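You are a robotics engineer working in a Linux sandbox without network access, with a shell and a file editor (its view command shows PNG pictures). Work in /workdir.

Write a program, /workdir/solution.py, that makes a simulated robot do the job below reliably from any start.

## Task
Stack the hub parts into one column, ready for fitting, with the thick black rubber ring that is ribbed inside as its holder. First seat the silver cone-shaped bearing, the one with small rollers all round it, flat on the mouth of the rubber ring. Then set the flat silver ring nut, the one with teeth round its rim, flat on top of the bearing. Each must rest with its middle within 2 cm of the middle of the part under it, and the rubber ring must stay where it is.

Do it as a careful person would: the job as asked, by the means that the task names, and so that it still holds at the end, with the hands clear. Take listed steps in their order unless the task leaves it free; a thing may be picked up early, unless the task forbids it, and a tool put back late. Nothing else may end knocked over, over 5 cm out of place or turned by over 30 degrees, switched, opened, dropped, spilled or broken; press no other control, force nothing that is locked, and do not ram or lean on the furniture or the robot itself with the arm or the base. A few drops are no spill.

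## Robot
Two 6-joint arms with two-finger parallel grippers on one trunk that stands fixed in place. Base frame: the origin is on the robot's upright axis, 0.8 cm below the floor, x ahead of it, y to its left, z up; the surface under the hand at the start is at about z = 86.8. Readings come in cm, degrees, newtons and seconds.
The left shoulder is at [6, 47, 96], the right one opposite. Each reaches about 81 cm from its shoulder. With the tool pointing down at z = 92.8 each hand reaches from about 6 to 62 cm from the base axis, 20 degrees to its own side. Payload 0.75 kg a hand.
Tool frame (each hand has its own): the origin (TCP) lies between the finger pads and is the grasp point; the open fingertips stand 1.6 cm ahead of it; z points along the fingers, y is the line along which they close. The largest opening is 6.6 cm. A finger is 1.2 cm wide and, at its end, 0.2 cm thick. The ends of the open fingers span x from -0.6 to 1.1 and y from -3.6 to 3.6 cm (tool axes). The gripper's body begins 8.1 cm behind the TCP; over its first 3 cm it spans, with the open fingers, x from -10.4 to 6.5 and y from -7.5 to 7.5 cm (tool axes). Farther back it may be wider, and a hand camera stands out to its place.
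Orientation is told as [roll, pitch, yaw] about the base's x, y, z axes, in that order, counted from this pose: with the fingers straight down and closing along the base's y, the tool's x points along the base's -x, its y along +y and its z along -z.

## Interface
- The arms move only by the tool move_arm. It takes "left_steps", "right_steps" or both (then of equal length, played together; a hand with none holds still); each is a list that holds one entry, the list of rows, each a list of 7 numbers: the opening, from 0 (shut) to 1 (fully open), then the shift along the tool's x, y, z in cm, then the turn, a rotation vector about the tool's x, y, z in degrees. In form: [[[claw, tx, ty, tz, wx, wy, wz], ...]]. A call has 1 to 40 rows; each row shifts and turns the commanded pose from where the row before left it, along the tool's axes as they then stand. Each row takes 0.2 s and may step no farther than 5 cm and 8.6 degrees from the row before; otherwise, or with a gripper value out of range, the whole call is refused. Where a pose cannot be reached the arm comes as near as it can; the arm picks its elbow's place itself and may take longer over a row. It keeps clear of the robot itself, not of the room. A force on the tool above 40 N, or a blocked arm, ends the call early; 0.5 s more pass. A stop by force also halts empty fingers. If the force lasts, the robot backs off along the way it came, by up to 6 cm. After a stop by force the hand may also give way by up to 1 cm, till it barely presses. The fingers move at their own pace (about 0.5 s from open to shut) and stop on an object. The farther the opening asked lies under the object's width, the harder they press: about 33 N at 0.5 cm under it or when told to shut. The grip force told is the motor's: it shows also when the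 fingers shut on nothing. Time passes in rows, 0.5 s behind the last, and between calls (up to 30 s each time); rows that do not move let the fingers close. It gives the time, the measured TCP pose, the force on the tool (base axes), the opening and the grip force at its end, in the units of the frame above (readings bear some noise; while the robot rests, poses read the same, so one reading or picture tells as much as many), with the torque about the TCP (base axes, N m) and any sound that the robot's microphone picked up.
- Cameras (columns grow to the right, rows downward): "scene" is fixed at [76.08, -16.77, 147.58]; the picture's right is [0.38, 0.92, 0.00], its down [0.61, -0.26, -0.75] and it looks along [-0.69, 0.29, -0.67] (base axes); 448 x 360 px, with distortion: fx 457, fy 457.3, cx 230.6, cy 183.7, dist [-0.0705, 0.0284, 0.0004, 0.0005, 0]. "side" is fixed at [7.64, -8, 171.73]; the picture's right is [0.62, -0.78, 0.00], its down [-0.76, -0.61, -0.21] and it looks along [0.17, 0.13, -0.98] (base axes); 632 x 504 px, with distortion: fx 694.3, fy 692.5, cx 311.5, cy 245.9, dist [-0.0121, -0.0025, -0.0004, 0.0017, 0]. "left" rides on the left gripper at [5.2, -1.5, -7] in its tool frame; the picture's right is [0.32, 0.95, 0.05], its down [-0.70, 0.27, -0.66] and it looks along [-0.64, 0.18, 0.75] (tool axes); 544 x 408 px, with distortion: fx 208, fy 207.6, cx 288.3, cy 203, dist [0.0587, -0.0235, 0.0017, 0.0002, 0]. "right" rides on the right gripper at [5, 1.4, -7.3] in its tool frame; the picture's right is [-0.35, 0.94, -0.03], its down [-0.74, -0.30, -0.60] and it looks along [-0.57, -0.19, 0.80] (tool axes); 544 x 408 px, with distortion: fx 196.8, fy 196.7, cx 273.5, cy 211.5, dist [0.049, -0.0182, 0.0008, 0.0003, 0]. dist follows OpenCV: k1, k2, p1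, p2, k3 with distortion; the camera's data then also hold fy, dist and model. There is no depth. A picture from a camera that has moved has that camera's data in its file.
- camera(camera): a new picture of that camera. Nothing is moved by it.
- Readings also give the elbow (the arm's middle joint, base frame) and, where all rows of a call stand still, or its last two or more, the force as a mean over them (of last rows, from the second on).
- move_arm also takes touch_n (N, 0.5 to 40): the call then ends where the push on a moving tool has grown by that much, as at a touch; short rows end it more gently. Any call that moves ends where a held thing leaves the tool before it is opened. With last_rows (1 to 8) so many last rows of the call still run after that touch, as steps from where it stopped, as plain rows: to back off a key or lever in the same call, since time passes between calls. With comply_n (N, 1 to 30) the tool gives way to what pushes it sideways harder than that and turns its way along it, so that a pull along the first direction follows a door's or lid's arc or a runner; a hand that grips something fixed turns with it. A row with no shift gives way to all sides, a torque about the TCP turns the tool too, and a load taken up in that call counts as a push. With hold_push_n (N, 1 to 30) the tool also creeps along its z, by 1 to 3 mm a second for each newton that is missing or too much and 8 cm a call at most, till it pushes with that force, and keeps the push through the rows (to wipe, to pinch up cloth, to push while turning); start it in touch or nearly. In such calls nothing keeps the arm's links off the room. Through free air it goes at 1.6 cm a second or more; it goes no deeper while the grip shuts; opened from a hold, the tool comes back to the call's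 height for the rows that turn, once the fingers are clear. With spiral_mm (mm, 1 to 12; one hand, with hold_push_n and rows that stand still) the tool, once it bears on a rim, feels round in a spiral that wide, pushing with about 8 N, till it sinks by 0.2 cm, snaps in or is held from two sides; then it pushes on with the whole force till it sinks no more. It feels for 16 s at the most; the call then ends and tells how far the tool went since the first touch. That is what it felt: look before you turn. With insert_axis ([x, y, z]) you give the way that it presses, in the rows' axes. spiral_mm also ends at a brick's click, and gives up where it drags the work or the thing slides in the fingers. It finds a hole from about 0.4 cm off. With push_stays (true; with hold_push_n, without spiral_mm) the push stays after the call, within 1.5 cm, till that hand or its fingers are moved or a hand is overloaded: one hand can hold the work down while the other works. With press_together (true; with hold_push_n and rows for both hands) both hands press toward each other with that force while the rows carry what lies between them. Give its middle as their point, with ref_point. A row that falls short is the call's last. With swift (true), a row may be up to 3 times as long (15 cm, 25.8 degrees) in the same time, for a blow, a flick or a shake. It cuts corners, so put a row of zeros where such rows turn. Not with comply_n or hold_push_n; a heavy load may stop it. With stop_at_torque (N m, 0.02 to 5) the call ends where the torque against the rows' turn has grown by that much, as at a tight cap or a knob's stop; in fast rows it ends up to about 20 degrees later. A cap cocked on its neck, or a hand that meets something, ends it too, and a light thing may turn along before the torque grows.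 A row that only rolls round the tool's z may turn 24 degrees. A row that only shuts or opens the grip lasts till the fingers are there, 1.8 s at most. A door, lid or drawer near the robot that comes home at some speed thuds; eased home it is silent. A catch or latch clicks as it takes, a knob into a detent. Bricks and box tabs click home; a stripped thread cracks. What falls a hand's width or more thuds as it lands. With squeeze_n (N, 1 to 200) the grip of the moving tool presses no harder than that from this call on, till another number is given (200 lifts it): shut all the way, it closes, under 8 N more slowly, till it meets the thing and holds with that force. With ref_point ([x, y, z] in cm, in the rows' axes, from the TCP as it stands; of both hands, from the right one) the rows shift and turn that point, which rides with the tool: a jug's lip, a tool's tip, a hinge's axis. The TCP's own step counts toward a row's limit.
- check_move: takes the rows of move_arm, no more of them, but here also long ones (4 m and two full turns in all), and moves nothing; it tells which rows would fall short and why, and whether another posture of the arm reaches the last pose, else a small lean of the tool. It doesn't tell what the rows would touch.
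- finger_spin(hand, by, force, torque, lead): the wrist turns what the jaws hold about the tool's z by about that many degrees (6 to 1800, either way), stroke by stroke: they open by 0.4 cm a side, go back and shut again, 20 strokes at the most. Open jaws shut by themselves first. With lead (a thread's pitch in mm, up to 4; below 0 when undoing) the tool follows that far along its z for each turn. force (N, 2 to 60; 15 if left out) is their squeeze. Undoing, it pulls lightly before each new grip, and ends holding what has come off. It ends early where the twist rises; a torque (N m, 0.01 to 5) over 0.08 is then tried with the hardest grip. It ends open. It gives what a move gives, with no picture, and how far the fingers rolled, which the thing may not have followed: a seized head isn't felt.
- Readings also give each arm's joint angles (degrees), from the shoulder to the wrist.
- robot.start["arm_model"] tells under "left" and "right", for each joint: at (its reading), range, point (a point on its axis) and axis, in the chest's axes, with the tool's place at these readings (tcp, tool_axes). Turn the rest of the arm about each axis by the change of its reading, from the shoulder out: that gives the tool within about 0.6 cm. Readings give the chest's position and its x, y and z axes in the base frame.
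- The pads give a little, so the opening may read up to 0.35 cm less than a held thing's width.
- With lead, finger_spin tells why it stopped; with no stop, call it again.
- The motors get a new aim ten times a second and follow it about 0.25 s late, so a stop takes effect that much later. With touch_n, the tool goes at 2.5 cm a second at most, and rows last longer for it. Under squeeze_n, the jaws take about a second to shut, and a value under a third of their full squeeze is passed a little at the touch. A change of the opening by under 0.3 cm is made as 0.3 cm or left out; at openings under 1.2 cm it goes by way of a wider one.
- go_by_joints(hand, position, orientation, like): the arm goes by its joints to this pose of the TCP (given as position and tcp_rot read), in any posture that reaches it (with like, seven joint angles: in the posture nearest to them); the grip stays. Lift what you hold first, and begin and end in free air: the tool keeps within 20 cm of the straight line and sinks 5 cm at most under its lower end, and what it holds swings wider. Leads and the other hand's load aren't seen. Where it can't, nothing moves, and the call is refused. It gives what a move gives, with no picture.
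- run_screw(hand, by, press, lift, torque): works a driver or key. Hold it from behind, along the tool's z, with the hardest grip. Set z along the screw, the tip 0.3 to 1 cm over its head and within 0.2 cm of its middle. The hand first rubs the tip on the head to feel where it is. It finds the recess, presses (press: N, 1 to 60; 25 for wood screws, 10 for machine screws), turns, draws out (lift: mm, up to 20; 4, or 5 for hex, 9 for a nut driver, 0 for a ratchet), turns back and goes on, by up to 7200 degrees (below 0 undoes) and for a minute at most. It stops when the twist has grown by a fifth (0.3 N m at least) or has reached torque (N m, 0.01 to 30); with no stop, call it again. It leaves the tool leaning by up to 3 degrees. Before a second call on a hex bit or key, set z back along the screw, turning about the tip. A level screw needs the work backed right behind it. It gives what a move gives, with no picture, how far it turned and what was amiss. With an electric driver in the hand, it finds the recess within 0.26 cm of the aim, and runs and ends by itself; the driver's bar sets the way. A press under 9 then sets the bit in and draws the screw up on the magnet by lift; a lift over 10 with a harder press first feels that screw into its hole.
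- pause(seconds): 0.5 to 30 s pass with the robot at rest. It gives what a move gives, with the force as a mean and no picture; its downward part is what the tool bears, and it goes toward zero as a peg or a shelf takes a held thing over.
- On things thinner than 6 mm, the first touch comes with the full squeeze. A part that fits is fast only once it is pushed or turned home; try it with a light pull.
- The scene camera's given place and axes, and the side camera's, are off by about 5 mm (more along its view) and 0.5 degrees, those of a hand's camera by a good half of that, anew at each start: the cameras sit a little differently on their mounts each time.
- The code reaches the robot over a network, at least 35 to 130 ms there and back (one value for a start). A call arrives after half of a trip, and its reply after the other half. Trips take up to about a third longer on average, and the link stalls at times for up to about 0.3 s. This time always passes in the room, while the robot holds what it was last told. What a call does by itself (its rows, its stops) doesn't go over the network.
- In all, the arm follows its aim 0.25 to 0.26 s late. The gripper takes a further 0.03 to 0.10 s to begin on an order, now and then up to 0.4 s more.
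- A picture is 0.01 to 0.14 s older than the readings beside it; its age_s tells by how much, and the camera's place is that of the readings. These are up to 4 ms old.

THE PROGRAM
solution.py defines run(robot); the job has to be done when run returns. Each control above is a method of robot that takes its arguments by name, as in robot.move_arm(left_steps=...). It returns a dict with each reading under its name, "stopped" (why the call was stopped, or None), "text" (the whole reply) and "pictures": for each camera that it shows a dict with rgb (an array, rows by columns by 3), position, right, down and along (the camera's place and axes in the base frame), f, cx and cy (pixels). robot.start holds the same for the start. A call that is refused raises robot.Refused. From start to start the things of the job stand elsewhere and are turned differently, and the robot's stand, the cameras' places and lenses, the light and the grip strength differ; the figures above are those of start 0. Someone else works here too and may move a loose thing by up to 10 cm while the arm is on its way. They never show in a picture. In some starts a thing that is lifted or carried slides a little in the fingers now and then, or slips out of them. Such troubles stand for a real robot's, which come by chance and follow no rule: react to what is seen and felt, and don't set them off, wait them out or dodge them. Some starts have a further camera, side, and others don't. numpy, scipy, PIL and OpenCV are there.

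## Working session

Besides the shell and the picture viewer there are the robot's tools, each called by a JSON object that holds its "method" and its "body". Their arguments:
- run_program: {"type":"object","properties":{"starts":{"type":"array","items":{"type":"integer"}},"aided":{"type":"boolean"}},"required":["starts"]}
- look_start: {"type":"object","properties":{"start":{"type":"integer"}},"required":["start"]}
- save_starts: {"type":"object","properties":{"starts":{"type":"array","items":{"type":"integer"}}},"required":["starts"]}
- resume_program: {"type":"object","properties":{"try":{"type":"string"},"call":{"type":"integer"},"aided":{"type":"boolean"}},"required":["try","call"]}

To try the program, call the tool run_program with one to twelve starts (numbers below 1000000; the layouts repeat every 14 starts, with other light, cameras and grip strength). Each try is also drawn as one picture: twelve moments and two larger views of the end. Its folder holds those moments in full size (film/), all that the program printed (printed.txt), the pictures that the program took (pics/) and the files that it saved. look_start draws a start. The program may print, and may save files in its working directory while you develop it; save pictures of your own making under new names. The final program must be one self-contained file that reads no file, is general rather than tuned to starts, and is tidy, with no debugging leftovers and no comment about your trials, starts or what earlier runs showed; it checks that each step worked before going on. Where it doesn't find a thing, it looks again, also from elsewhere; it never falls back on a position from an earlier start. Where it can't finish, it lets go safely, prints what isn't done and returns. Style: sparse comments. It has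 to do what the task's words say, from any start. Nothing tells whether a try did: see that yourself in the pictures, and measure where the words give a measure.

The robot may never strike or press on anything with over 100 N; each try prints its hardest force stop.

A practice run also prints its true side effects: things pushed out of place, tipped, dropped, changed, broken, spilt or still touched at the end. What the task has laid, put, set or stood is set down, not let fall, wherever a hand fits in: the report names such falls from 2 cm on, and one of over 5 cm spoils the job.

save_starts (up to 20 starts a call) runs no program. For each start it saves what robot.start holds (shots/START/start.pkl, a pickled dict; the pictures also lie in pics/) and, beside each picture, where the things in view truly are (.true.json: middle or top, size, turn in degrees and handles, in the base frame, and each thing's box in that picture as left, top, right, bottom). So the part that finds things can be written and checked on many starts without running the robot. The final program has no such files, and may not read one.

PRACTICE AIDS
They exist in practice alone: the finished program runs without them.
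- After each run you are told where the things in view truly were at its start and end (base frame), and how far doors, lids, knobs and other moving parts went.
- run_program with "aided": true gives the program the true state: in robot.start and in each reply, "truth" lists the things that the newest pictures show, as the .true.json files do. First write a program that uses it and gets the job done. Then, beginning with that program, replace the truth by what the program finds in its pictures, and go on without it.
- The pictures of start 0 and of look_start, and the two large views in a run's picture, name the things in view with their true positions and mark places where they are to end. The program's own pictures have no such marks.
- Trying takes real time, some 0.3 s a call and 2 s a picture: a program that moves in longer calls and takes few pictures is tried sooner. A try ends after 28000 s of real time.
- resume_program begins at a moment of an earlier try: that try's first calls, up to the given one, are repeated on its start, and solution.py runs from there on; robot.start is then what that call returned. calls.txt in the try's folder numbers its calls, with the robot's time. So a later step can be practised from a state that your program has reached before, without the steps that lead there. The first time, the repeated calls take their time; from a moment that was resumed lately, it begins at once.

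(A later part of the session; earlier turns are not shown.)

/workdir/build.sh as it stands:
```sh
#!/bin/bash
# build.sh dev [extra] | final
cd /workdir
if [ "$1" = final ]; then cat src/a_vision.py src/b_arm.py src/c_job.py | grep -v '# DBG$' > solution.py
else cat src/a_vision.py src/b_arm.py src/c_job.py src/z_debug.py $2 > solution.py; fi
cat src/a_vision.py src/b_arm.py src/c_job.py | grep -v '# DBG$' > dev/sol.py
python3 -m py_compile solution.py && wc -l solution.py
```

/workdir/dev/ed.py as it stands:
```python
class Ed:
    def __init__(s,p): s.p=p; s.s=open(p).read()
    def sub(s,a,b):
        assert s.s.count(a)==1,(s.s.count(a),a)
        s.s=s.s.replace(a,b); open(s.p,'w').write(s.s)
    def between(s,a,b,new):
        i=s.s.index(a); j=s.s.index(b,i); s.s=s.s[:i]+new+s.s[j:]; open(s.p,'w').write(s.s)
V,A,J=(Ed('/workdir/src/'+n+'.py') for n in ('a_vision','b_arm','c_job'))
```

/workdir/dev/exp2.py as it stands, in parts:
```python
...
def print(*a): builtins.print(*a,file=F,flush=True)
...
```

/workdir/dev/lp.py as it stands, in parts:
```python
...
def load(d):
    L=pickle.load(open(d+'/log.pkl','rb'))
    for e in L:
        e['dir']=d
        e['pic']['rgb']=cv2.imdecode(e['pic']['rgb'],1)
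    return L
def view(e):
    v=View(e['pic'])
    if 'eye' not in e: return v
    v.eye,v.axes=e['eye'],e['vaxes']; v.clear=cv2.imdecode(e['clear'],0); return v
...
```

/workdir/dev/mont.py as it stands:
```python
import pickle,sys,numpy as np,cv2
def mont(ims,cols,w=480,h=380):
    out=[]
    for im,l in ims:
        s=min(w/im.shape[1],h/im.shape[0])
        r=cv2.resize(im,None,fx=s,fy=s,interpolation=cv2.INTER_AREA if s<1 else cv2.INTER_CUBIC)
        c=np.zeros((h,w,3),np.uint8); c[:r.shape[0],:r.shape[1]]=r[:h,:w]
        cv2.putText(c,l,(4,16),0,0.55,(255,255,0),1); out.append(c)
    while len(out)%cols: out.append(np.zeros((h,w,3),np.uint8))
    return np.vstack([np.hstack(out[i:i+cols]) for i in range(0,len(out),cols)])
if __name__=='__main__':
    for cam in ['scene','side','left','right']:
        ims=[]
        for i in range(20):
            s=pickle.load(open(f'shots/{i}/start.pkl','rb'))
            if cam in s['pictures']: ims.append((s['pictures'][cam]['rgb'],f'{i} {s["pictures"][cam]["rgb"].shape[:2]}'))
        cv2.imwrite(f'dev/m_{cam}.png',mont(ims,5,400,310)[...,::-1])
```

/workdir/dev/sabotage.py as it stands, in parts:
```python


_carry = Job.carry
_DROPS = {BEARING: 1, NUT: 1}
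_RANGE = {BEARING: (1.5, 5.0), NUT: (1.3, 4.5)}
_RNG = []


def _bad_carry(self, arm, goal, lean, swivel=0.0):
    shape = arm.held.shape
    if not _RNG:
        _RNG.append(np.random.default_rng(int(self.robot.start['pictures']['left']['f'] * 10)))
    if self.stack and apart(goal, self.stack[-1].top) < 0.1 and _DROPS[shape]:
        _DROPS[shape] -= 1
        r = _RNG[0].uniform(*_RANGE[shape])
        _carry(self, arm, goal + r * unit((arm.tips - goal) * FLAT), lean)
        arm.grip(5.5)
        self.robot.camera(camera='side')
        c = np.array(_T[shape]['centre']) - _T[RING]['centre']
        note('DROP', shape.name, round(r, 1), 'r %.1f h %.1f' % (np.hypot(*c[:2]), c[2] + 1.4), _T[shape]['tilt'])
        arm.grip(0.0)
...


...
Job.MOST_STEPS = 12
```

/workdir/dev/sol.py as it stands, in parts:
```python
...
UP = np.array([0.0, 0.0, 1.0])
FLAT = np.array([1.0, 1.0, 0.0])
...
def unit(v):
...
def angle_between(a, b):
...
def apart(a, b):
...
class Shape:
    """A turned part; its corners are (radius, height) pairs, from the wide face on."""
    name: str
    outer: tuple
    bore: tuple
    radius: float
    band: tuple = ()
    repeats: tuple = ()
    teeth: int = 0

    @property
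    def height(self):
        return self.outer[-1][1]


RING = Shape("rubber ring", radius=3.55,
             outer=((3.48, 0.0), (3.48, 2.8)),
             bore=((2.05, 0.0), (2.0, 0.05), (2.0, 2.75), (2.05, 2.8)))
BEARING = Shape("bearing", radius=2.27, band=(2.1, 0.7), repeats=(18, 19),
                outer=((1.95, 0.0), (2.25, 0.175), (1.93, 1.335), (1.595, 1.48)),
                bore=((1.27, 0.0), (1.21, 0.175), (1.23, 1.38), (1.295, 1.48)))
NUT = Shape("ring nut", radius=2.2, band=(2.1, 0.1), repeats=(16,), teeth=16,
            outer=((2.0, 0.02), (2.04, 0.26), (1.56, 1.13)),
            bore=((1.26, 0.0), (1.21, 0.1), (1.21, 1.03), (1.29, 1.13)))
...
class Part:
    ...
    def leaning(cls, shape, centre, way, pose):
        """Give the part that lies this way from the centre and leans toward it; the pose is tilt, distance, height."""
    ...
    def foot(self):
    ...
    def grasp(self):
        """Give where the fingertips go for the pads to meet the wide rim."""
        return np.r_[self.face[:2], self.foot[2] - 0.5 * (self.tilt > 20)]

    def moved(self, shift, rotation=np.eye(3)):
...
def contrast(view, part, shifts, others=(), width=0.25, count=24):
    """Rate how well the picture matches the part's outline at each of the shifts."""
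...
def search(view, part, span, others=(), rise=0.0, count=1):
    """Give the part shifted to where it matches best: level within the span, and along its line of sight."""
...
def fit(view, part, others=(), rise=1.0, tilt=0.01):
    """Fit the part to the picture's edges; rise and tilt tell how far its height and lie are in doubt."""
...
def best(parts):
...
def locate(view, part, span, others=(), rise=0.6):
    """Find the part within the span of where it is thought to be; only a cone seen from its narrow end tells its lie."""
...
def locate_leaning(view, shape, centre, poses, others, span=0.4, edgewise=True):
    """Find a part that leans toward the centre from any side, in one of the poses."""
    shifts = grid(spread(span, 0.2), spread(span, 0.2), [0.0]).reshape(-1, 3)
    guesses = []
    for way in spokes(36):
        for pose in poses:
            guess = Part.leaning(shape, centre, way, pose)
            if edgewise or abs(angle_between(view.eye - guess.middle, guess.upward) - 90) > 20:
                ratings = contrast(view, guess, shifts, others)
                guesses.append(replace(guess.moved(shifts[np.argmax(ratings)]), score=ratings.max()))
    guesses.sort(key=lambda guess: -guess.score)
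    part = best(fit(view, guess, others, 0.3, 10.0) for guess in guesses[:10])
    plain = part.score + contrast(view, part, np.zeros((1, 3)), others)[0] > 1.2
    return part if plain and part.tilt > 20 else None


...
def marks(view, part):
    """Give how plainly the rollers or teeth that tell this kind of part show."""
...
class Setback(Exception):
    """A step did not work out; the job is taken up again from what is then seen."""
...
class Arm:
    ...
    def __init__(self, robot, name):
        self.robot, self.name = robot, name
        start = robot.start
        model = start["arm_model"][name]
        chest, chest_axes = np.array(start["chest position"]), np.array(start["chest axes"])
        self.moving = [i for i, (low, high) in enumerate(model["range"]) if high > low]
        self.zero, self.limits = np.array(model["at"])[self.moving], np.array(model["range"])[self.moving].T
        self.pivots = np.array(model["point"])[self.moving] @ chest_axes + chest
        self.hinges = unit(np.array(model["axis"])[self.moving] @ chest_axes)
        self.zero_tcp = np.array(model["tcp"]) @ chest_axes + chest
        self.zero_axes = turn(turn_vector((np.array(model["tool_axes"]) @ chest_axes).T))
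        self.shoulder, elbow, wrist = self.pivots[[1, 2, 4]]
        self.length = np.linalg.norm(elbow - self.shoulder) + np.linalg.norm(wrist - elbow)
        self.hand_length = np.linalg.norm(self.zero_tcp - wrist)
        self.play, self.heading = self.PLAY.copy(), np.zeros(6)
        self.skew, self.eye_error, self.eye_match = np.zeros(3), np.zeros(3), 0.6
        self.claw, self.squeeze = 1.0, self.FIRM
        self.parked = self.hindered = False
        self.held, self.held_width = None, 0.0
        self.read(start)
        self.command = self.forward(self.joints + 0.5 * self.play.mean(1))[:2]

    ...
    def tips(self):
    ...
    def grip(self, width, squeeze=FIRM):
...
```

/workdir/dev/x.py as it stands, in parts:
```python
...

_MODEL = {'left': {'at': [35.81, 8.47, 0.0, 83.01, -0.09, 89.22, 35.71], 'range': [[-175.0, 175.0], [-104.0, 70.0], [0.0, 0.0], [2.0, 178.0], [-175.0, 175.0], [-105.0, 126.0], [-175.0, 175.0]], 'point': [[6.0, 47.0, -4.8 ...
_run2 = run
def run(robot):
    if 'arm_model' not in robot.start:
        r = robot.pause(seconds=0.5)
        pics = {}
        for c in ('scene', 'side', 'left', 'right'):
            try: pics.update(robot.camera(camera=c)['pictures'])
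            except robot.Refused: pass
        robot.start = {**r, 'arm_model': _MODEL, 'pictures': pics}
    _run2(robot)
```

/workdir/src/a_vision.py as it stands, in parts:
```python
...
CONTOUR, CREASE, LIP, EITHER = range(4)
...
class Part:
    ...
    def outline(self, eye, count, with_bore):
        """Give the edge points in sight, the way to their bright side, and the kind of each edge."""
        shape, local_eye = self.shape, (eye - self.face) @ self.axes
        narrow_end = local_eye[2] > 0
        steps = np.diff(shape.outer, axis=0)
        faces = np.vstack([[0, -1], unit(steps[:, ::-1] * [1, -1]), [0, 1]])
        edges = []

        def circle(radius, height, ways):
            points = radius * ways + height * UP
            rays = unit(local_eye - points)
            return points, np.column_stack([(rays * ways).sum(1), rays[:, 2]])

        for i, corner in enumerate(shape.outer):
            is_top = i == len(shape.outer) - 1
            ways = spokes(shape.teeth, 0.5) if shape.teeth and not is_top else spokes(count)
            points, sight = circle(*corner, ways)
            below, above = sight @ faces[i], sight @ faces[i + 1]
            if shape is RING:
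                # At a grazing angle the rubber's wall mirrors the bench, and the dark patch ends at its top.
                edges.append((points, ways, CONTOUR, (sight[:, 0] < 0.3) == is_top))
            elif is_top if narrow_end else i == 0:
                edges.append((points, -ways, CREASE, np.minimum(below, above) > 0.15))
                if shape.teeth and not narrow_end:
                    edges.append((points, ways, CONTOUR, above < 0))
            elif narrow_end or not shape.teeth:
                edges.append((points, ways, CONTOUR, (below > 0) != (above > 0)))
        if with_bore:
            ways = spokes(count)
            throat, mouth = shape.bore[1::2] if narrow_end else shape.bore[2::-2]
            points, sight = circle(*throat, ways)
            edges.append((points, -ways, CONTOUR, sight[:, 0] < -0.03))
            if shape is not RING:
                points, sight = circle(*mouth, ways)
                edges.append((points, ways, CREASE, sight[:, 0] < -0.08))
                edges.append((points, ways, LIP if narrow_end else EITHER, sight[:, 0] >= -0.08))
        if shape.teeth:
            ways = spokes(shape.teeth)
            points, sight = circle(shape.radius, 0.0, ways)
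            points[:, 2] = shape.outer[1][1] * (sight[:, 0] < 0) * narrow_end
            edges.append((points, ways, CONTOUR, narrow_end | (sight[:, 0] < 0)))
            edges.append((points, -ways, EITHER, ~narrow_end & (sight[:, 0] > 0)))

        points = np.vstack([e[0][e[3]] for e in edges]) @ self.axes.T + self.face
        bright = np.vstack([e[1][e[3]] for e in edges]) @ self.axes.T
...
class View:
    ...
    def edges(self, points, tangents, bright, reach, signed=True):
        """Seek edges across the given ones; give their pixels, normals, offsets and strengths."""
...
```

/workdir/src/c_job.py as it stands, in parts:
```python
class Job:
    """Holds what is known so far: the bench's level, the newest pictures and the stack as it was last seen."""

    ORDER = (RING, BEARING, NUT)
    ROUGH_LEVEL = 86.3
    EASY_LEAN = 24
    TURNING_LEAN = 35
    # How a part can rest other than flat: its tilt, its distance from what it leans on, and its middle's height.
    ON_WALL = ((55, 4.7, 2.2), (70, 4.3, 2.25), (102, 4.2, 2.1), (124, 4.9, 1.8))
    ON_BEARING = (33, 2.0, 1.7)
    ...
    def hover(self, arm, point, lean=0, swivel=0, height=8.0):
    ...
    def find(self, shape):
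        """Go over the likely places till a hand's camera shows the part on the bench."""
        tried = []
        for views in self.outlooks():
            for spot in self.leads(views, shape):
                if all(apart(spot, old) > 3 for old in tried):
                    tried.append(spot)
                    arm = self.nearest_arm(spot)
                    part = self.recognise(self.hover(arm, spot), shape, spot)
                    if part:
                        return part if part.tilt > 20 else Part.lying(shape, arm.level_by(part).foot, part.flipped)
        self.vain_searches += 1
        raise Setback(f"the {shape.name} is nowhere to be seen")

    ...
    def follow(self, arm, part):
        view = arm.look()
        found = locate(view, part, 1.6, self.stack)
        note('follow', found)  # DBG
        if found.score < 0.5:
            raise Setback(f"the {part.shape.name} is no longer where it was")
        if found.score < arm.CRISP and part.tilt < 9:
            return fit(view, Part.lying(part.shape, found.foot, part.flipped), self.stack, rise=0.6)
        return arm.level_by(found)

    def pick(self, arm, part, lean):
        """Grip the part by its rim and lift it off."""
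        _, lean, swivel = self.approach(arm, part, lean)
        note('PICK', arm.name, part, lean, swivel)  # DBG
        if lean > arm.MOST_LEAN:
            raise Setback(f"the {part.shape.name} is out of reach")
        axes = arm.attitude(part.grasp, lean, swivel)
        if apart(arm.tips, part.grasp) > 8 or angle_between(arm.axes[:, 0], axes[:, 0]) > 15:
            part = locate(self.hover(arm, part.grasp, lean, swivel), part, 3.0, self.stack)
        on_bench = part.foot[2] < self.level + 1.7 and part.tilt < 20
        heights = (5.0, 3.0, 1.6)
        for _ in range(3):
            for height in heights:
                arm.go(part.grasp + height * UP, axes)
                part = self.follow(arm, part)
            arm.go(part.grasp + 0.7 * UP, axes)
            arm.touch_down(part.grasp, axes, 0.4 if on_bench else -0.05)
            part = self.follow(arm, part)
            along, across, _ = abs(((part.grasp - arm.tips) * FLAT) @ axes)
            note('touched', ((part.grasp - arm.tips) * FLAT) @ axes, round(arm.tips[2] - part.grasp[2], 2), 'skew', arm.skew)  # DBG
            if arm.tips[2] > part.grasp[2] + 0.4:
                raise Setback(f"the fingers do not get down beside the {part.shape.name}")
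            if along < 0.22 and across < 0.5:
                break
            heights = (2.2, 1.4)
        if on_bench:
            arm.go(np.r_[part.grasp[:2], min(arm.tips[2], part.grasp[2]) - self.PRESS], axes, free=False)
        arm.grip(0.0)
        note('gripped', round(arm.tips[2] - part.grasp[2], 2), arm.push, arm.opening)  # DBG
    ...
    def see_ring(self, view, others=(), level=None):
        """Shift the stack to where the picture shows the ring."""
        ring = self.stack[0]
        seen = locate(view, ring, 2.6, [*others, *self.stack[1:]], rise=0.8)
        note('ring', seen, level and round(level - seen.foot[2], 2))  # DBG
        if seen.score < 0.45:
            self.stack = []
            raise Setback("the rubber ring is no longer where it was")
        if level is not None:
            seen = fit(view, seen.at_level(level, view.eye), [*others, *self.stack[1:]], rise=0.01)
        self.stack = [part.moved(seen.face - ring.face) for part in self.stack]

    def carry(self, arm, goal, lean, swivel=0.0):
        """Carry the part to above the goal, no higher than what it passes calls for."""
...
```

View /workdir/dev/p.png

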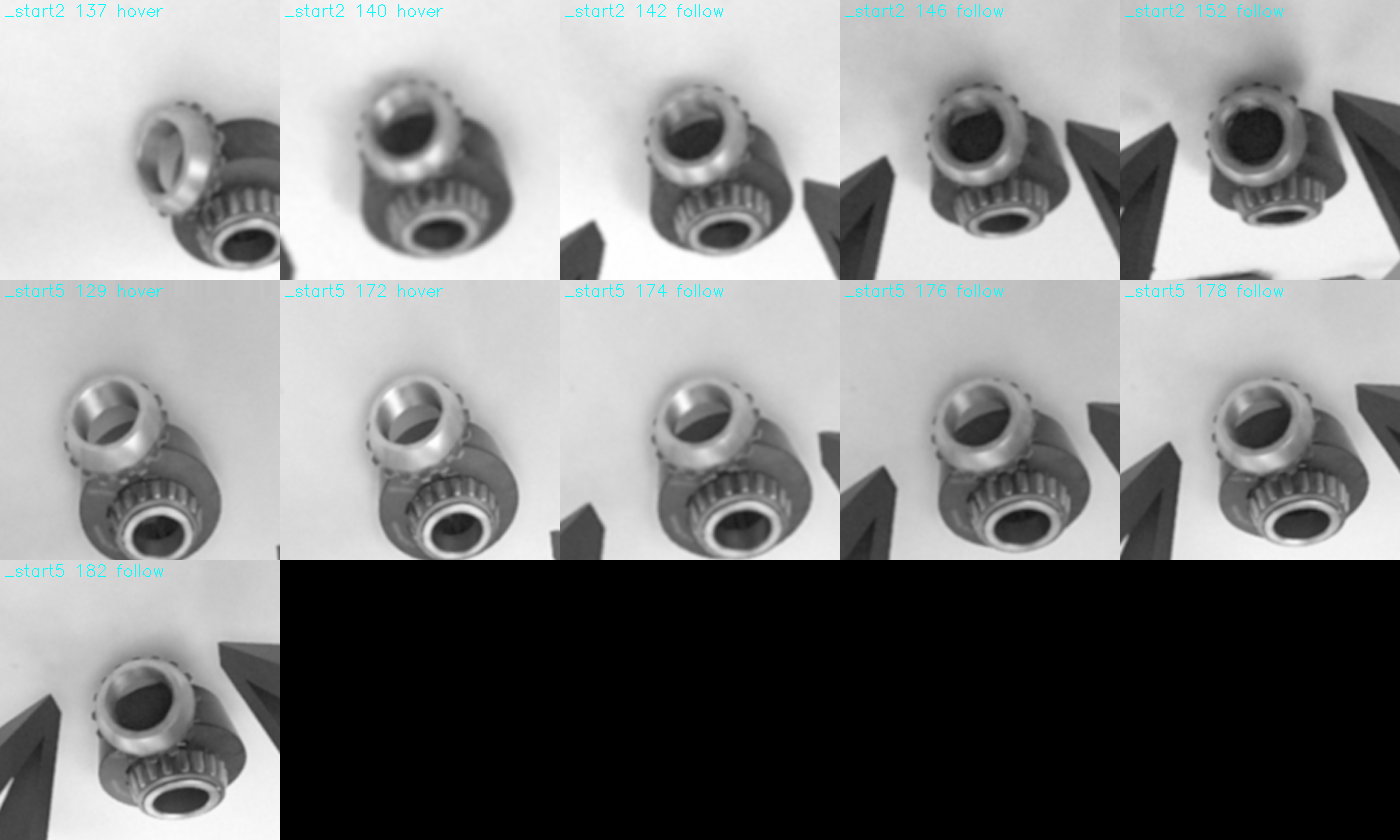

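```bash
cd /workdir && cat > dev/tlean2.py <<'E'
import sys,glob
sys.path.insert(0,'dev')
from lp import *
from multiprocessing import Pool
np.set_printoptions(precision=2,suppress=True,linewidth=200)
SH={s.name:s for s in (RING,BEARING,NUT)}
def cases():
    out=[]
    for d in sorted(glob.glob('runs/0*')):
        if d[5:8]<'015': continue
        try: L=load(d)
        except Exception: continue
        k=0
        for e in L:
            if 'eye' not in e or e['holding'] or not e['stack'] or e['tags'][0] not in('hover','follow') or len(e['stack'][0])!=3 or np.shape(e['stack'][0][2])!=(3,3): continue
            for n in ('bearing','ring nut'):
                t=e['truth'].get(n)
                if t and 25<t['tilt']<160 and np.linalg.norm(e['eye']-t['centre'])<21 and apart(np.array(t['centre']),np.array(e['truth']['rubber ring']['centre']))<6:
                    k+=1
                    if k<=9: out.append((e,n))
    return out
def one(c):
    e,n=c; v=view(e); s=SH[n]; t=e['truth'][n]
    st=[Part(SH[a],f,x) for a,f,x in e['stack']][:1+(s is NUT)]
    r=locate(v,st[0],2.6,st[1:],rise=0.8); st=[p.moved(r.face-st[0].face) for p in st]
    rel=np.array(t['centre'])-e['truth']['rubber ring']['centre']+1.4*UP
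    o=f"{e['dir'][5:]} {e['n']} {e['tags'][0][0]} {n[-3:]} t{t['tilt']}"
    for tilt in (t['tilt'],180-t['tilt']):
        g=Part.leaning(s,st[0].foot,unit(rel*FLAT),(tilt,np.hypot(*rel[:2]),rel[2]))
        p=best(fit(v,q,st,0.3,10.) for q in [g]+search(v,g,0.6,st,0,2))
        o+=f" | sc {p.score:.2f} c {contrast(v,p,np.zeros((1,3)),st)[0]:.2f} m {marks(v,p):.2f} d {np.linalg.norm(p.middle-g.middle):.1f} a {angle_between(p.upward,g.upward):2.0f}"
    return o+f" view {angle_between(v.eye-g.middle,g.upward):.0f}"
if __name__=='__main__':
    for o in Pool(2).map(one,cases()): print(o)
E
OMP_NUM_THREADS=1 python3 dev/tlean2.py
```

```text
016_start16 274 h nut t138 | sc 0.67 c 0.45 m 0.12 d 0.1 a  3 | sc 0.40 c 0.54 m 0.02 d 0.6 a  3 view 61
016_start16 277 h nut t138 | sc 0.72 c 0.46 m 0.12 d 0.2 a  3 | sc 0.45 c 0.61 m 0.05 d 1.3 a  8 view 58
016_start16 302 h nut t138 | sc 0.90 c 0.24 m 0.01 d 0.9 a  5 | sc 0.78 c 0.50 m 0.04 d 0.3 a  2 view 83
016_start16 305 h nut t138 | sc 0.88 c 0.25 m 0.02 d 0.6 a  5 | sc 0.78 c 0.52 m 0.04 d 0.3 a  2 view 83
016_start16 333 h nut t138 | sc 0.72 c 0.55 m 0.13 d 0.3 a  3 | sc 0.41 c 0.51 m 0.08 d 0.5 a  2 view 60
016_start16 336 h nut t138 | sc 0.71 c 0.42 m 0.13 d 0.3 a  3 | sc 0.57 c 0.55 m 0.08 d 1.7 a 21 view 57
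016_start28 42 h ing t59 | sc 0.88 c 0.77 m 0.31 d 0.2 a  2 | sc 0.61 c 0.76 m 0.21 d 2.2 a  1 view 53
016_start28 45 h ing t59 | sc 0.87 c 0.80 m 0.29 d 0.1 a  2 | sc 0.55 c 0.72 m 0.15 d 2.5 a  2 view 50
016_start31 150 h nut t138 | sc 0.81 c 0.69 m 0.07 d 0.1 a  2 | sc 0.42 c 0.48 m 0.05 d 0.3 a  5 view 65
016_start31 153 h nut t138 | sc 0.78 c 0.61 m 0.06 d 0.1 a  2 | sc 0.47 c 0.50 m 0.06 d 0.2 a  5 view 63
016_start31 160 h nut t138 | sc 0.61 c 0.53 m 0.02 d 0.4 a  3 | sc 0.69 c 0.43 m 0.03 d 0.6 a  1 view 83
016_start31 163 h nut t138 | sc 0.90 c 0.75 m 0.03 d 0.2 a  2 | sc 0.59 c 0.58 m 0.03 d 0.6 a  4 view 77
016_start31 165 f nut t138 | sc 0.90 c 0.78 m 0.03 d 0.1 a  1 | sc 0.63 c 0.59 m 0.05 d 1.3 a  2 view 76
016_start31 167 f nut t138 | sc 0.92 c 0.78 m 0.03 d 0.2 a  3 | sc 0.72 c 0.64 m 0.02 d 0.2 a  6 view 81
016_start31 169 f nut t138 | sc 0.94 c 0.40 m 0.03 d 0.5 a  2 | sc 0.74 c 0.67 m 0.02 d 1.3 a  3 view 84
016_start31 175 f nut t138 | sc 0.31 c 0.15 m 0.03 d 0.2 a  4 | sc 0.54 c 0.50 m 0.02 d 1.0 a  7 view 91
016_start31 206 h nut t122 | sc 0.16 c 0.29 m 0.03 d 1.2 a 18 | sc 0.02 c -0.08 m 0.00 d 5.9 a  7 view 86
016_start33 47 h ing t59 | sc 0.96 c 0.82 m 0.30 d 0.5 a  4 | sc 0.68 c 0.59 m 0.07 d 1.2 a  6 view 74
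016_start33 50 h ing t59 | sc 0.94 c 0.81 m 0.27 d 0.5 a  4 | sc 0.79 c 0.76 m 0.26 d 2.9 a  4 view 71
018_start16 148 h nut t100 | sc 1.00 c 0.20 m 0.04 d 0.2 a  3 | sc 0.72 c 0.56 m 0.01 d 0.6 a  4 view 88
018_start16 151 h nut t100 | sc 0.76 c 0.24 m 0.00 d 0.2 a  4 | sc 0.71 c 0.58 m 0.02 d 0.5 a  3 view 87
018_start16 179 h nut t100 | sc 0.58 c 0.68 m 0.08 d 0.1 a  2 | sc 0.40 c 0.39 m 0.02 d 0.8 a 152 view 121
018_start16 182 h nut t100 | sc 0.66 c 0.66 m 0.11 d 0.1 a  1 | sc 0.52 c 0.62 m 0.05 d 1.8 a  5 view 120
018_start16 209 h nut t100 | sc 0.86 c 0.14 m 0.03 d 1.1 a  1 | sc 0.75 c 0.64 m 0.01 d 0.7 a  4 view 87
018_start16 212 h nut t100 | sc 0.89 c 0.13 m 0.02 d 0.7 a  1 | sc 0.70 c 0.60 m 0.01 d 0.4 a  5 view 87
018_start16 237 h nut t100 | sc 0.57 c 0.68 m 0.10 d 0.1 a  1 | sc 0.44 c 0.34 m 0.01 d 0.7 a 19 view 121
018_start16 240 h nut t100 | sc 0.43 c 0.50 m 0.10 d 0.7 a  5 | sc 0.53 c 0.40 m 0.02 d 0.2 a 14 view 121
018_start16 268 h nut t100 | sc 0.91 c 0.24 m 0.00 d 0.2 a  2 | sc 0.75 c 0.60 m 0.01 d 0.7 a  4 view 87
018_start31 153 h nut t141 | sc 0.75 c 0.63 m 0.06 d 0.1 a  2 | sc 0.45 c 0.49 m 0.07 d 0.6 a  6 view 64
018_start31 156 h nut t141 | sc 0.69 c 0.58 m 0.07 d 0.1 a  1 | sc 0.42 c 0.50 m 0.13 d 0.8 a  5 view 62
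018_start31 164 h nut t128 | sc 0.73 c 0.55 m 0.07 d 0.4 a  1 | sc 0.46 c 0.56 m 0.01 d 1.4 a  6 view 60
018_start31 167 h nut t128 | sc 0.67 c 0.47 m 0.07 d 0.3 a  2 | sc 0.47 c 0.48 m 0.01 d 1.5 a 10 view 58
018_start31 198 h nut t128 | sc 1.00 c 0.79 m 0.02 d 0.3 a  3 | sc 0.82 c 0.39 m 0.01 d 0.4 a  7 view 93
018_start31 238 h nut t128 | sc 1.00 c 0.66 m 0.02 d 0.4 a  3 | sc 0.83 c 0.49 m 0.01 d 0.3 a  6 view 92
018_start31 275 h nut t128 | sc 1.00 c 0.74 m 0.02 d 0.3 a  3 | sc 0.83 c 0.40 m 0.01 d 0.9 a  9 view 93
018_start31 308 h nut t128 | sc 0.68 c 0.48 m 0.07 d 0.3 a  1 | sc 0.41 c 0.37 m 0.02 d 0.6 a  9 view 58
018_start31 311 h nut t128 | sc 0.65 c 0.47 m 0.08 d 0.4 a  2 | sc 0.44 c 0.59 m 0.02 d 0.3 a 15 view 58
018_start33 245 h nut t55 | sc 0.83 c 0.56 m 0.01 d 0.4 a  0 | sc 0.73 c 0.07 m 0.00 d 1.5 a  2 view 87
018_start33 248 h nut t55 | sc 0.79 c 0.44 m 0.01 d 0.3 a  3 | sc 0.89 c 0.17 m 0.01 d 0.1 a  0 view 88
018_start33 255 h nut t55 | sc 0.84 c 0.42 m 0.01 d 0.4 a  4 | sc 0.00 c 0.15 m 0.00 d 0.0 a  0 view 91
018_start33 278 h nut t55 | sc 0.76 c 0.41 m 0.01 d 1.2 a  4 | sc 0.57 c 0.23 m 0.02 d 1.5 a  2 view 89
018_start33 281 h nut t55 | sc 0.88 c 0.52 m 0.02 d 0.3 a  1 | sc 0.81 c 0.24 m 0.01 d 1.1 a  4 view 87
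018_start33 288 h nut t55 | sc 0.53 c 0.33 m 0.01 d 0.3 a  8 | sc 0.57 c 0.22 m 0.02 d 1.3 a  3 view 91
018_start33 313 h nut t55 | sc 0.60 c 0.57 m 0.06 d 0.4 a  5 | sc 0.51 c 0.74 m 0.03 d 0.4 a  3 view 53
018_start33 327 h nut t55 | sc 0.00 c 0.00 m 0.00 d 0.0 a  0 | sc 0.00 c 0.00 m 0.00 d 0.0 a  0 view 106
018_start33 351 h nut t55 | sc 0.00 c 0.41 m 0.04 d 0.0 a  0 | sc 0.62 c 0.06 m 0.01 d 0.6 a  3 view 89
018_start34 161 h nut t104 | sc 0.93 c 0.75 m 0.03 d 0.2 a  1 | sc 0.48 c 0.47 m 0.02 d 0.6 a  8 view 73
018_start34 164 h nut t104 | sc 0.90 c 0.75 m 0.03 d 0.2 a  2 | sc 0.55 c 0.50 m 0.03 d 0.6 a 10 view 71
018_start34 172 h nut t125 | sc 0.35 c 0.43 m 0.03 d 1.4 a 16 | sc 0.28 c 0.36 m 0.03 d 0.5 a  9 view 50
018_start34 175 h nut t125 | sc 0.34 c 0.39 m 0.03 d 1.4 a 12 | sc 0.31 c 0.34 m 0.03 d 0.2 a 11 view 48
018_start34 206 h nut t125 | sc 0.00 c 0.00 m 0.00 d 0.0 a  0 | sc 0.00 c 0.00 m 0.00 d 0.0 a  0 view 81
018_start34 210 h nut t125 | sc 0.49 c 0.39 m 0.04 d 1.1 a 17 | sc 0.77 c 0.58 m 0.01 d 0.9 a 25 view 82
018_start35 267 h nut t62 | sc 0.68 c 0.60 m 0.05 d 0.4 a  4 | sc 0.70 c 0.64 m 0.02 d 0.5 a  3 view 61
018_start35 270 h nut t62 | sc 0.64 c 0.56 m 0.04 d 0.4 a  3 | sc 0.68 c 0.67 m 0.02 d 0.5 a  3 view 60
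020_start35 42 h ing t63 | sc 0.77 c 0.62 m 0.31 d 0.2 a  1 | sc 0.50 c 0.51 m 0.28 d 0.2 a  4 view 57
020_start35 45 h ing t63 | sc 0.86 c 0.74 m 0.23 d 0.2 a  2 | sc 0.51 c 0.70 m 0.24 d 2.5 a  6 view 39
020_start35 47 f ing t63 | sc 0.85 c 0.67 m 0.27 d 0.2 a  1 | sc 0.59 c 0.68 m 0.28 d 2.1 a  1 view 45
020_start35 49 f ing t63 | sc 0.86 c 0.68 m 0.26 d 0.2 a  1 | sc 0.58 c 0.71 m 0.24 d 1.8 a  5 view 42
020_start35 51 f ing t63 | sc 0.88 c 0.71 m 0.33 d 0.2 a  1 | sc 0.60 c 0.71 m 0.23 d 1.7 a  1 view 39
020_start35 57 f ing t63 | sc 0.85 c 0.74 m 0.34 d 0.2 a  1 | sc 0.58 c 0.59 m 0.30 d 1.4 a  7 view 34
023_start33 38 h ing t64 | sc 0.96 c 0.78 m 0.34 d 0.6 a  2 | sc 0.67 c 0.68 m 0.06 d 0.9 a  3 view 79
023_start33 41 h ing t64 | sc 0.75 c 0.68 m 0.22 d 0.3 a  3 | sc 0.50 c 0.72 m 0.16 d 2.5 a  6 view 41
023_start33 43 f ing t64 | sc 0.80 c 0.66 m 0.26 d 0.3 a  3 | sc 0.59 c 0.71 m 0.22 d 2.2 a  3 view 47
023_start33 45 f ing t64 | sc 0.86 c 0.68 m 0.28 d 0.3 a  2 | sc 0.56 c 0.73 m 0.12 d 1.9 a  4 view 44
023_start33 47 f ing t64 | sc 0.88 c 0.72 m 0.29 d 0.3 a  2 | sc 0.60 c 0.76 m 0.21 d 1.7 a  3 view 41
023_start33 51 f ing t64 | sc 0.86 c 0.68 m 0.27 d 0.3 a  2 | sc 0.63 c 0.79 m 0.19 d 1.6 a  2 view 38
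027_start2 137 h nut t62 | sc 0.55 c 0.61 m 0.05 d 0.3 a  3 | sc 0.66 c 0.77 m 0.03 d 0.4 a  3 view 50
027_start2 140 h nut t62 | sc 0.42 c 0.48 m 0.01 d 0.9 a 12 | sc 0.52 c 0.75 m 0.04 d 0.4 a  7 view 30
027_start2 142 f nut t62 | sc 0.44 c 0.46 m 0.01 d 0.3 a 17 | sc 0.64 c 0.71 m 0.04 d 0.3 a  9 view 30
027_start2 144 f nut t62 | sc 0.42 c 0.53 m 0.13 d 0.6 a  9 | sc 0.63 c 0.78 m 0.05 d 0.3 a  8 view 25
027_start2 146 f nut t62 | sc 0.50 c 0.51 m 0.06 d 0.6 a 11 | sc 0.63 c 0.77 m 0.01 d 0.3 a  9 view 23
027_start2 152 f nut t62 | sc 0.55 c 0.59 m 0.08 d 0.7 a 15 | sc 0.63 c 0.79 m 0.03 d 0.5 a 21 view 19
027_start2 155 h nut t62 | sc 0.60 c 0.64 m 0.07 d 0.4 a  4 | sc 0.61 c 0.71 m 0.03 d 0.5 a  3 view 54
027_start2 158 h nut t62 | sc 0.36 c 0.44 m 0.02 d 0.7 a 21 | sc 0.46 c 0.58 m 0.02 d 0.3 a 19 view 31
027_start2 160 f nut t62 | sc 0.40 c 0.65 m 0.08 d 1.1 a  6 | sc 0.61 c 0.78 m 0.06 d 0.5 a  8 view 29
027_start36 167 h nut t33 | sc 0.63 c 0.59 m 0.21 d 1.4 a  2 | sc 0.71 c 0.69 m 0.05 d 2.1 a  1 view 57
027_start36 170 h nut t33 | sc 0.61 c 0.62 m 0.16 d 2.0 a  2 | sc 0.63 c 0.69 m 0.02 d 2.2 a  8 view 38
027_start36 172 h nut t33 | sc 0.66 c 0.59 m 0.01 d 0.2 a  3 | sc 0.61 c 0.53 m 0.01 d 0.6 a  4 view 64
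027_start36 202 h nut t33 | sc 0.66 c 0.70 m 0.47 d 0.2 a  1 | sc 0.74 c 0.73 m 0.02 d 0.4 a  1 view 29
027_start36 206 h nut t33 | sc 0.64 c 0.65 m 0.06 d 1.6 a  9 | sc 0.69 c 0.75 m 0.08 d 0.7 a 12 view 8
027_start36 208 f nut t33 | sc 0.67 c 0.67 m 0.08 d 1.4 a  8 | sc 0.68 c 0.74 m 0.03 d 0.4 a  2 view 14
027_start36 210 f nut t33 | sc 0.63 c 0.68 m 0.09 d 1.1 a  8 | sc 0.72 c 0.76 m 0.04 d 0.3 a  1 view 14
027_start36 212 f nut t33 | sc 0.64 c 0.67 m 0.06 d 1.2 a 10 | sc 0.74 c 0.79 m 0.04 d 0.4 a  2 view 12
027_start36 217 f nut t33 | sc 0.62 c 0.64 m 0.17 d 0.1 a  3 | sc 0.76 c 0.80 m 0.01 d 0.4 a  3 view 9
027_start5 129 h nut t63 | sc 0.56 c 0.30 m 0.16 d 0.5 a  4 | sc 0.60 c 0.58 m 0.01 d 0.5 a  3 view 44
027_start5 132 h nut t63 | sc 0.55 c 0.38 m 0.21 d 0.8 a  4 | sc 0.58 c 0.57 m 0.02 d 0.8 a  8 view 53
027_start5 134 h nut t63 | sc 0.53 c 0.47 m 0.05 d 0.4 a  1 | sc 0.57 c 0.63 m 0.03 d 0.5 a  0 view 59
027_start5 172 h nut t63 | sc 0.54 c 0.40 m 0.20 d 0.6 a  4 | sc 0.63 c 0.60 m 0.01 d 0.5 a  3 view 42
027_start5 174 f nut t63 | sc 0.56 c 0.39 m 0.04 d 0.4 a  2 | sc 0.68 c 0.65 m 0.01 d 0.5 a  3 view 36
027_start5 176 f nut t63 | sc 0.52 c 0.32 m 0.03 d 0.4 a  3 | sc 0.67 c 0.67 m 0.01 d 0.4 a  3 view 31
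027_start5 178 f nut t63 | sc 0.55 c 0.30 m 0.05 d 0.4 a  3 | sc 0.66 c 0.72 m 0.01 d 0.5 a  4 view 27
027_start5 182 f nut t63 | sc 0.48 c 0.23 m 0.04 d 0.4 a  5 | sc 0.66 c 0.70 m 0.02 d 0.5 a  4 view 21
```

```bash
cd /workdir && cat > dev/tlean3.py <<'E'
import sys,os
sys.path.insert(0,'dev')
from tlean2 import *
if __name__=='__main__':
    if not os.path.exists('dev/lean_cases.pkl'): pickle.dump(cases(),open('dev/lean_cases.pkl','wb'))
    C=[c for c in pickle.load(open('dev/lean_cases.pkl','rb')) if c[1]=='ring nut' and c[0]['truth'][c[1]]['tilt']<90 and not ('018_start33' in c[0]['dir'] and c[0]['n']!=313)]
    for o in Pool(2).map(one,C[::2]): print(o[4:])
E
cp src/a_vision.py dev/a_bak.py
PYTHONPATH=dev python3 - <<'E'
from ed import *
V.sub('''                edges.append((points, -ways, CREASE, np.minimum(below, above) > 0.15))
''','''                edges.append((points, -ways, CREASE, (np.minimum(below, above) > 0.15) & (not side_lit)))
''')
V.sub('''                edges.append((points, ways, CREASE, sight[:, 0] < -0.08))
                edges.append((points, ways, LIP if narrow_end else EITHER, sight[:, 0] >= -0.08))
''','''                edges.append((points, ways, EITHER if side_lit else CREASE, sight[:, 0] < -0.08))
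                edges.append((points, ways, LIP if narrow_end else EITHER, sight[:, 0] >= -0.08))
''')
V.sub('''        narrow_end = local_eye[2] > 0
''','''        narrow_end = local_eye[2] > 0
        # Lit from the side, the nut's narrow end is no brighter than the faces beside it.
        side_lit = narrow_end and shape is NUT and self.tilt > 25
''')
E
./build.sh dev dev/sabotage.py; OMP_NUM_THREADS=1 python3 dev/tlean3.py
```

```text
1286 solution.py
start33 313 h nut t55 | sc 0.68 c 0.73 m 0.10 d 0.3 a  9 | sc 0.51 c 0.74 m 0.03 d 0.4 a  3 view 53
start35 270 h nut t62 | sc 0.79 c 0.62 m 0.04 d 0.3 a  2 | sc 0.68 c 0.67 m 0.02 d 0.5 a  3 view 60
start2 140 h nut t62 | sc 0.47 c 0.55 m 0.02 d 0.7 a 24 | sc 0.52 c 0.75 m 0.04 d 0.4 a  7 view 30
start2 144 f nut t62 | sc 0.56 c 0.50 m 0.07 d 0.3 a  4 | sc 0.63 c 0.78 m 0.05 d 0.3 a  8 view 25
start2 152 f nut t62 | sc 0.58 c 0.62 m 0.10 d 0.6 a 16 | sc 0.63 c 0.79 m 0.03 d 0.5 a 21 view 19
start2 158 h nut t62 | sc 0.50 c 0.49 m 0.02 d 0.3 a 19 | sc 0.46 c 0.58 m 0.02 d 0.3 a 19 view 31
start36 167 h nut t33 | sc 0.72 c 0.59 m 0.28 d 1.1 a  4 | sc 0.71 c 0.69 m 0.05 d 2.1 a  1 view 57
start36 172 h nut t33 | sc 0.75 c 0.66 m 0.02 d 0.2 a  3 | sc 0.61 c 0.53 m 0.01 d 0.6 a  4 view 64
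start36 206 h nut t33 | sc 0.62 c 0.69 m 0.11 d 0.4 a  2 | sc 0.69 c 0.75 m 0.08 d 0.7 a 12 view 8
start36 210 f nut t33 | sc 0.66 c 0.65 m 0.18 d 0.1 a  1 | sc 0.72 c 0.76 m 0.04 d 0.3 a  1 view 14
start36 217 f nut t33 | sc 0.66 c 0.67 m 0.18 d 0.1 a  3 | sc 0.76 c 0.80 m 0.01 d 0.4 a  3 view 9
start5 132 h nut t63 | sc 0.62 c -0.02 m 0.05 d 1.1 a  4 | sc 0.58 c 0.57 m 0.02 d 0.8 a  8 view 53
start5 172 h nut t63 | sc 0.62 c 0.39 m 0.03 d 0.4 a  3 | sc 0.63 c 0.60 m 0.01 d 0.5 a  3 view 42
start5 176 f nut t63 | sc 0.68 c 0.38 m 0.03 d 0.4 a  3 | sc 0.67 c 0.67 m 0.01 d 0.4 a  3 view 31
start5 182 f nut t63 | sc 0.70 c 0.26 m 0.07 d 0.4 a  3 | sc 0.66 c 0.70 m 0.02 d 0.5 a  4 view 21
```

```bash
cd /workdir && PYTHONPATH=dev python3 - <<'E'
from ed import *
V.sub('''        return np.r_[self.face[:2], self.foot[2] - 0.5 * (self.tilt > 20)]
''','''        return self.middle - 1.2 * UP if self.leans else np.r_[self.face[:2], self.foot[2]]
''')
V.sub('''    @property
    def grasp(self):''','''    @property
    def leans(self):
        return self.tilt > 20

    @property
    def grasp(self):''')
V.sub('return part if plain and part.tilt > 20 else None','return part if plain and part.leans else None')
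V.sub('shape is NUT and self.tilt > 25','shape is NUT and self.leans')
J.sub('return part if part.tilt > 20 else','return part if part.leans else')
J.sub('''        if found.score < 0.5:
            raise Setback(f"the {part.shape.name} is no longer where it was")
''','''        if found.score < (0.3 if part.leans else 0.5):
            raise Setback(f"the {part.shape.name} is no longer where it was")
        if found.score < self.SURE and part.leans:
            return part
''')
J.sub('''        found = locate(view, part, 1.6, self.stack)
''','''        found = locate(view, part, 1.6, self.stack, rise=0.1 if part.leans else 0.6)
''')
J.sub('''            part = locate(self.hover(arm, part.grasp, lean, swivel), part, 3.0, self.stack)
        on_bench = part.foot[2] < self.level + 1.7 and part.tilt < 20
''','''            view = self.hover(arm, part.grasp, lean, swivel)
            if part.leans and apart(part.middle, self.stack[0].middle) < 6:
                part = part.moved(self.see_ring(view, [part]))
            else:
                part = locate(view, part, 3.0, self.stack)
        on_bench = part.foot[2] < self.level + 1.7 and not part.leans
''')
J.sub('if arm.tips[2] > part.grasp[2] + 0.4:','if arm.tips[2] > part.grasp[2] + (0.9 if part.leans else 0.4):')
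J.sub('''        """Shift the stack to where the picture shows the ring."""''','''        """Shift the stack to where the picture shows the ring; give that shift."""''')
J.sub('''        self.stack = [part.moved(seen.face - ring.face) for part in self.stack]
''','''        self.stack = [part.moved(seen.face - ring.face) for part in self.stack]
        return seen.face - ring.face
''')
E
cat > dev/mkresume.py <<'E'
import sys,pickle
M={}
for s in sys.argv[1:]:
    st=pickle.load(open(f'/workdir/shots/{s}/start.pkl','rb')); M[st['pictures']['left']['f']]=st['arm_model']
open('/workdir/dev/resume2.py','w').write('\n\n_MODEL = '+repr(M)+'''
_run2 = run
_init4 = Job.__init__
def _init5(job, robot):
    _init4(job, robot); job.taken = {BEARING, NUT}; job.in_doubt = True; job.setbacks = 2
    for arm in job.arms:
        if arm.opening < 6: arm.grip(arm.WIDEST)
Job.__init__ = _init5
Job.MOST_STEPS = 10
def run(robot):
    if 'arm_model' not in robot.start:
        r = robot.pause(seconds=0.5)
        pics = {}
        for c in ('scene', 'side', 'left', 'right'):
            pics.update(robot.camera(camera=c)['pictures'])
        robot.start = {**r, 'arm_model': _MODEL[pics['left']['f']], 'pictures': pics}
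    _run2(robot)
''')
E
python3 dev/mkresume.py 2 5 36 16 31 33 34 35 && ./build.sh dev dev/resume2.py
```

```text
1290 solution.py
```

{"method": "resume_program", "body": {"try": "027_start2", "call": 137, "aided": true}}

```text
start 2: the program crashed; ended at 210 s after 59 calls; force stops 0; side effects: ring nut is still touched; picture: runs/028_start2/film.png
truly, at the start (base frame, cm): taper roller bearing middle [40.1, 15.7, 87.6], turned -34.0 degrees; ribbed rubber ring middle [41.5, 3.4, 88.3], turned 47.0 degrees; toothed ring nut middle [41.6, -7.4, 87.4], turned 126.0 degrees; rusty stud hook middle [61.7, 19.1, 88.0], turned -113.0 degrees; push-fit air connector middle [64.6, -12.2, 88.2], turned 170.0 degrees; rusty mounting plate middle [64.2, -5.7, 87.5], turned -54.0 degrees; long guard bracket middle [62.9, 10.6, 87.8], turned -140.0 degrees; bolt gauge block middle [59.6, -40.1, 89.4], turned -92.0 degrees; stepped clamp middle [68.8, 29.7, 87.5], turned -11.0 degrees; adjustable link rod middle [65.5, 7.1, 87.9], turned 134.0 degrees; air tube middle [72.6, -19.1, 87.4]; slide clip middle [72.3, 20.2, 87.4], turned -142.0 degrees; rod end middle [70.4, 12.0, 87.6], turned 134.0 degrees; parts scale middle [61.7, 53.2, 87.8], turned -85.0 degrees
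truly, at the end (base frame, cm): taper roller bearing middle [41.5, 3.4, 90.4], turned 2.0 degrees; ribbed rubber ring middle [41.5, 3.5, 88.3], turned 48.0 degrees; toothed ring nut middle [42.0, -0.8, 90.3], turned 152.0 degrees; rusty mounting plate middle [64.2, -5.7, 87.5], turned -54.0 degrees; adjustable link rod middle [65.5, 7.1, 87.9], turned 134.0 degrees; long guard bracket middle [62.9, 10.6, 87.8], turned -140.0 degrees; push-fit air connector middle [64.6, -12.2, 88.2], turned 170.0 degrees; rusty stud hook middle [61.7, 19.1, 88.0], turned -113.0 degrees; grey mounting plate middle [72.5, 2.9, 87.7], turned 52.0 degrees; rod end middle [70.4, 12.0, 87.6], turned 134.0 degrees; long link strap middle [76.6, -1.9, 87.0], turned -147.0 degrees; air tube middle [72.6, -19.1, 87.4]; slide clip middle [72.3, 20.2, 87.4], turned -142.0 degrees; long link strap middle [78.7, -3.8, 87.0], turned 39.0 degrees; parts scale middle [61.7, 53.2, 87.8], turned -85.0 degrees; amber reflector middle [76.4, 16.2, 87.3], turned -142.0 degrees
truly, parts that move: parts scale tare button slides from 0 (shut) to 2 (open) mm: -0 at the start, -0 to -0 on the way, -0 at the end
Setback: the ring nut is nowhere to be seen
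Traceback (most recent call last):
  File "solution.py", line 1290, in run
    _run2(robot)
    ~~~~~^^^^^^^
  File "solution.py", line 1266, in run
    _run(_Spy(robot))
    ~~~~^^^^^^^^^^^^^
  File "solution.py", line 1185, in run
    Job(robot).work()
    ~~~~~~~~~~~~~~~^^
  File "solution.py", line 1167, in work
    self.step()
    ~~~~~~~~~^^
  File "solution.py", line 1134, in step
    self.bring(stray or self.find(self.ORDER[len(self.stack)]))
    ~~~~~~~~~~^^^^^^^^^^^^^^^^^^^^^^^^^^^^^^^^^^^^^^^^^^^^^^^^^
  File "solution.py", line 1072, in bring
    self.lay_over(arm, righting)
    ~~~~~~~~~~~~~^^^^^^^^^^^^^^^
  File "solution.py", line 1023, in lay_over
    spot, swivel = self.free_spot(arm, lean, (45, -45), roll, run_up)
                   ~~~~~~~~~~~~~~^^^^^^^^^^^^^^^^^^^^^^^^^^^^^^^^^^^^
  File "solution.py", line 1005, in free_spot
    bare = self.bareness(spots, 7)
  File "solution.py", line 1000, in bareness
    return np.max([bare_share(view, spots, range(1, reach + 1)) for view in self.views], axis=0)
           ~~~~~~^^^^^^^^^^^^^^^^^^^^^^^^^^^^^^^^^^^^^^^^^^^^^^^^^^^^^^^^^^^^^^^^^^^^^^^^^^^^^^^
ValueError: zero-size array to reduction operation maximum which has no identity
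```

{"method": "resume_program", "body": {"try": "027_start36", "call": 167, "aided": true}}

```text
start 36: the program crashed; ended at 308 s after 98 calls; force stops 0; side effects: ring nut is still touched; picture: runs/029_start36/film.png
truly, at the start (base frame, cm): taper roller bearing middle [28.4, 24.1, 86.8], turned 35.0 degrees; ribbed rubber ring middle [36.7, 13.1, 87.5], turned -61.0 degrees; toothed ring nut middle [44.3, -12.5, 86.6], turned 166.0 degrees; rusty stud hook middle [60.0, 19.6, 87.2], turned -126.0 degrees; parts scale tare button middle [55.2, 43.2, 88.0], slid to -0.0 (shut 0.0, open 0.2); long guard bracket middle [61.7, 11.5, 87.0], turned -138.0 degrees; adjustable link rod middle [64.4, 8.2, 87.1], turned 137.0 degrees; stepped clamp middle [68.2, 27.5, 86.7], turned 22.0 degrees; rusty mounting plate middle [63.7, -4.7, 86.7], turned -51.0 degrees; push-fit air connector middle [64.4, -11.2, 87.4], turned 173.0 degrees; rod end middle [69.2, 13.2, 86.8], turned 137.0 degrees; parts scale middle [57.5, 53.2, 87.0], turned -46.0 degrees; slide clip middle [71.9, 21.0, 86.6], turned -162.0 degrees
truly, at the end (base frame, cm): taper roller bearing middle [36.8, 13.0, 89.6], turned 37.0 degrees; ribbed rubber ring middle [36.7, 13.0, 87.5], turned -62.0 degrees; toothed ring nut middle [36.4, 11.0, 91.8], turned -168.0 degrees; rusty stud hook middle [60.0, 19.6, 87.2], turned -126.0 degrees; long guard bracket middle [61.7, 11.5, 87.0], turned -138.0 degrees; adjustable link rod middle [64.4, 8.2, 87.1], turned 137.0 degrees; rusty mounting plate middle [63.7, -4.7, 86.7], turned -51.0 degrees; rod end middle [69.2, 13.2, 86.8], turned 137.0 degrees; bolt gauge block middle [62.0, -40.7, 88.6], turned -84.0 degrees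; grey mounting plate middle [70.0, 2.2, 86.9], turned 73.0 degrees; stepped clamp middle [68.2, 27.5, 86.7], turned 22.0 degrees; push-fit air connector middle [64.4, -11.2, 87.4], turned 173.0 degrees; parts scale tare button middle [55.2, 43.2, 88.0], slid to -0.0 (shut 0.0, open 0.2); sorting tray middle [63.4, -54.1, 87.8], turned -82.0 degrees; long link strap middle [76.0, -0.4, 86.2], turned -144.0 degrees; sorting tray middle [73.0, -39.5, 87.8], turned -86.0 degrees
truly, parts that move: parts scale tare button slides from 0 (shut) to 2 (open) mm: -0 at the start, -0 to -0 on the way, -0 at the end
Setback: the rubber ring is nowhere to be seen
Setback: the rubber ring is nowhere to be seen
Setback: the ring nut is nowhere to be seen
Traceback (most recent call last):
  File "solution.py", line 1290, in run
    _run2(robot)
    ~~~~~^^^^^^^
  File "solution.py", line 1266, in run
    _run(_Spy(robot))
    ~~~~^^^^^^^^^^^^^
  File "solution.py", line 1185, in run
    Job(robot).work()
    ~~~~~~~~~~~~~~~^^
  File "solution.py", line 1167, in work
    self.step()
    ~~~~~~~~~^^
  File "solution.py", line 1134, in step
    self.bring(stray or self.find(self.ORDER[len(self.stack)]))
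    ~~~~~~~~~~^^^^^^^^^^^^^^^^^^^^^^^^^^^^^^^^^^^^^^^^^^^^^^^^^
  File "solution.py", line 1072, in bring
    self.lay_over(arm, righting)
    ~~~~~~~~~~~~~^^^^^^^^^^^^^^^
  File "solution.py", line 1023, in lay_over
    spot, swivel = self.free_spot(arm, lean, (45, -45), roll, run_up)
                   ~~~~~~~~~~~~~~^^^^^^^^^^^^^^^^^^^^^^^^^^^^^^^^^^^^
  File "solution.py", line 1005, in free_spot
    bare = self.bareness(spots, 7)
  File "solution.py", line 1000, in bareness
    return np.max([bare_share(view, spots, range(1, reach + 1)) for view in self.views], axis=0)
           ~~~~~~^^^^^^^^^^^^^^^^^^^^^^^^^^^^^^^^^^^^^^^^^^^^^^^^^^^^^^^^^^^^^^^^^^^^^^^^^^^^^^^
ValueError: zero-size array to reduction operation maximum which has no identity
```

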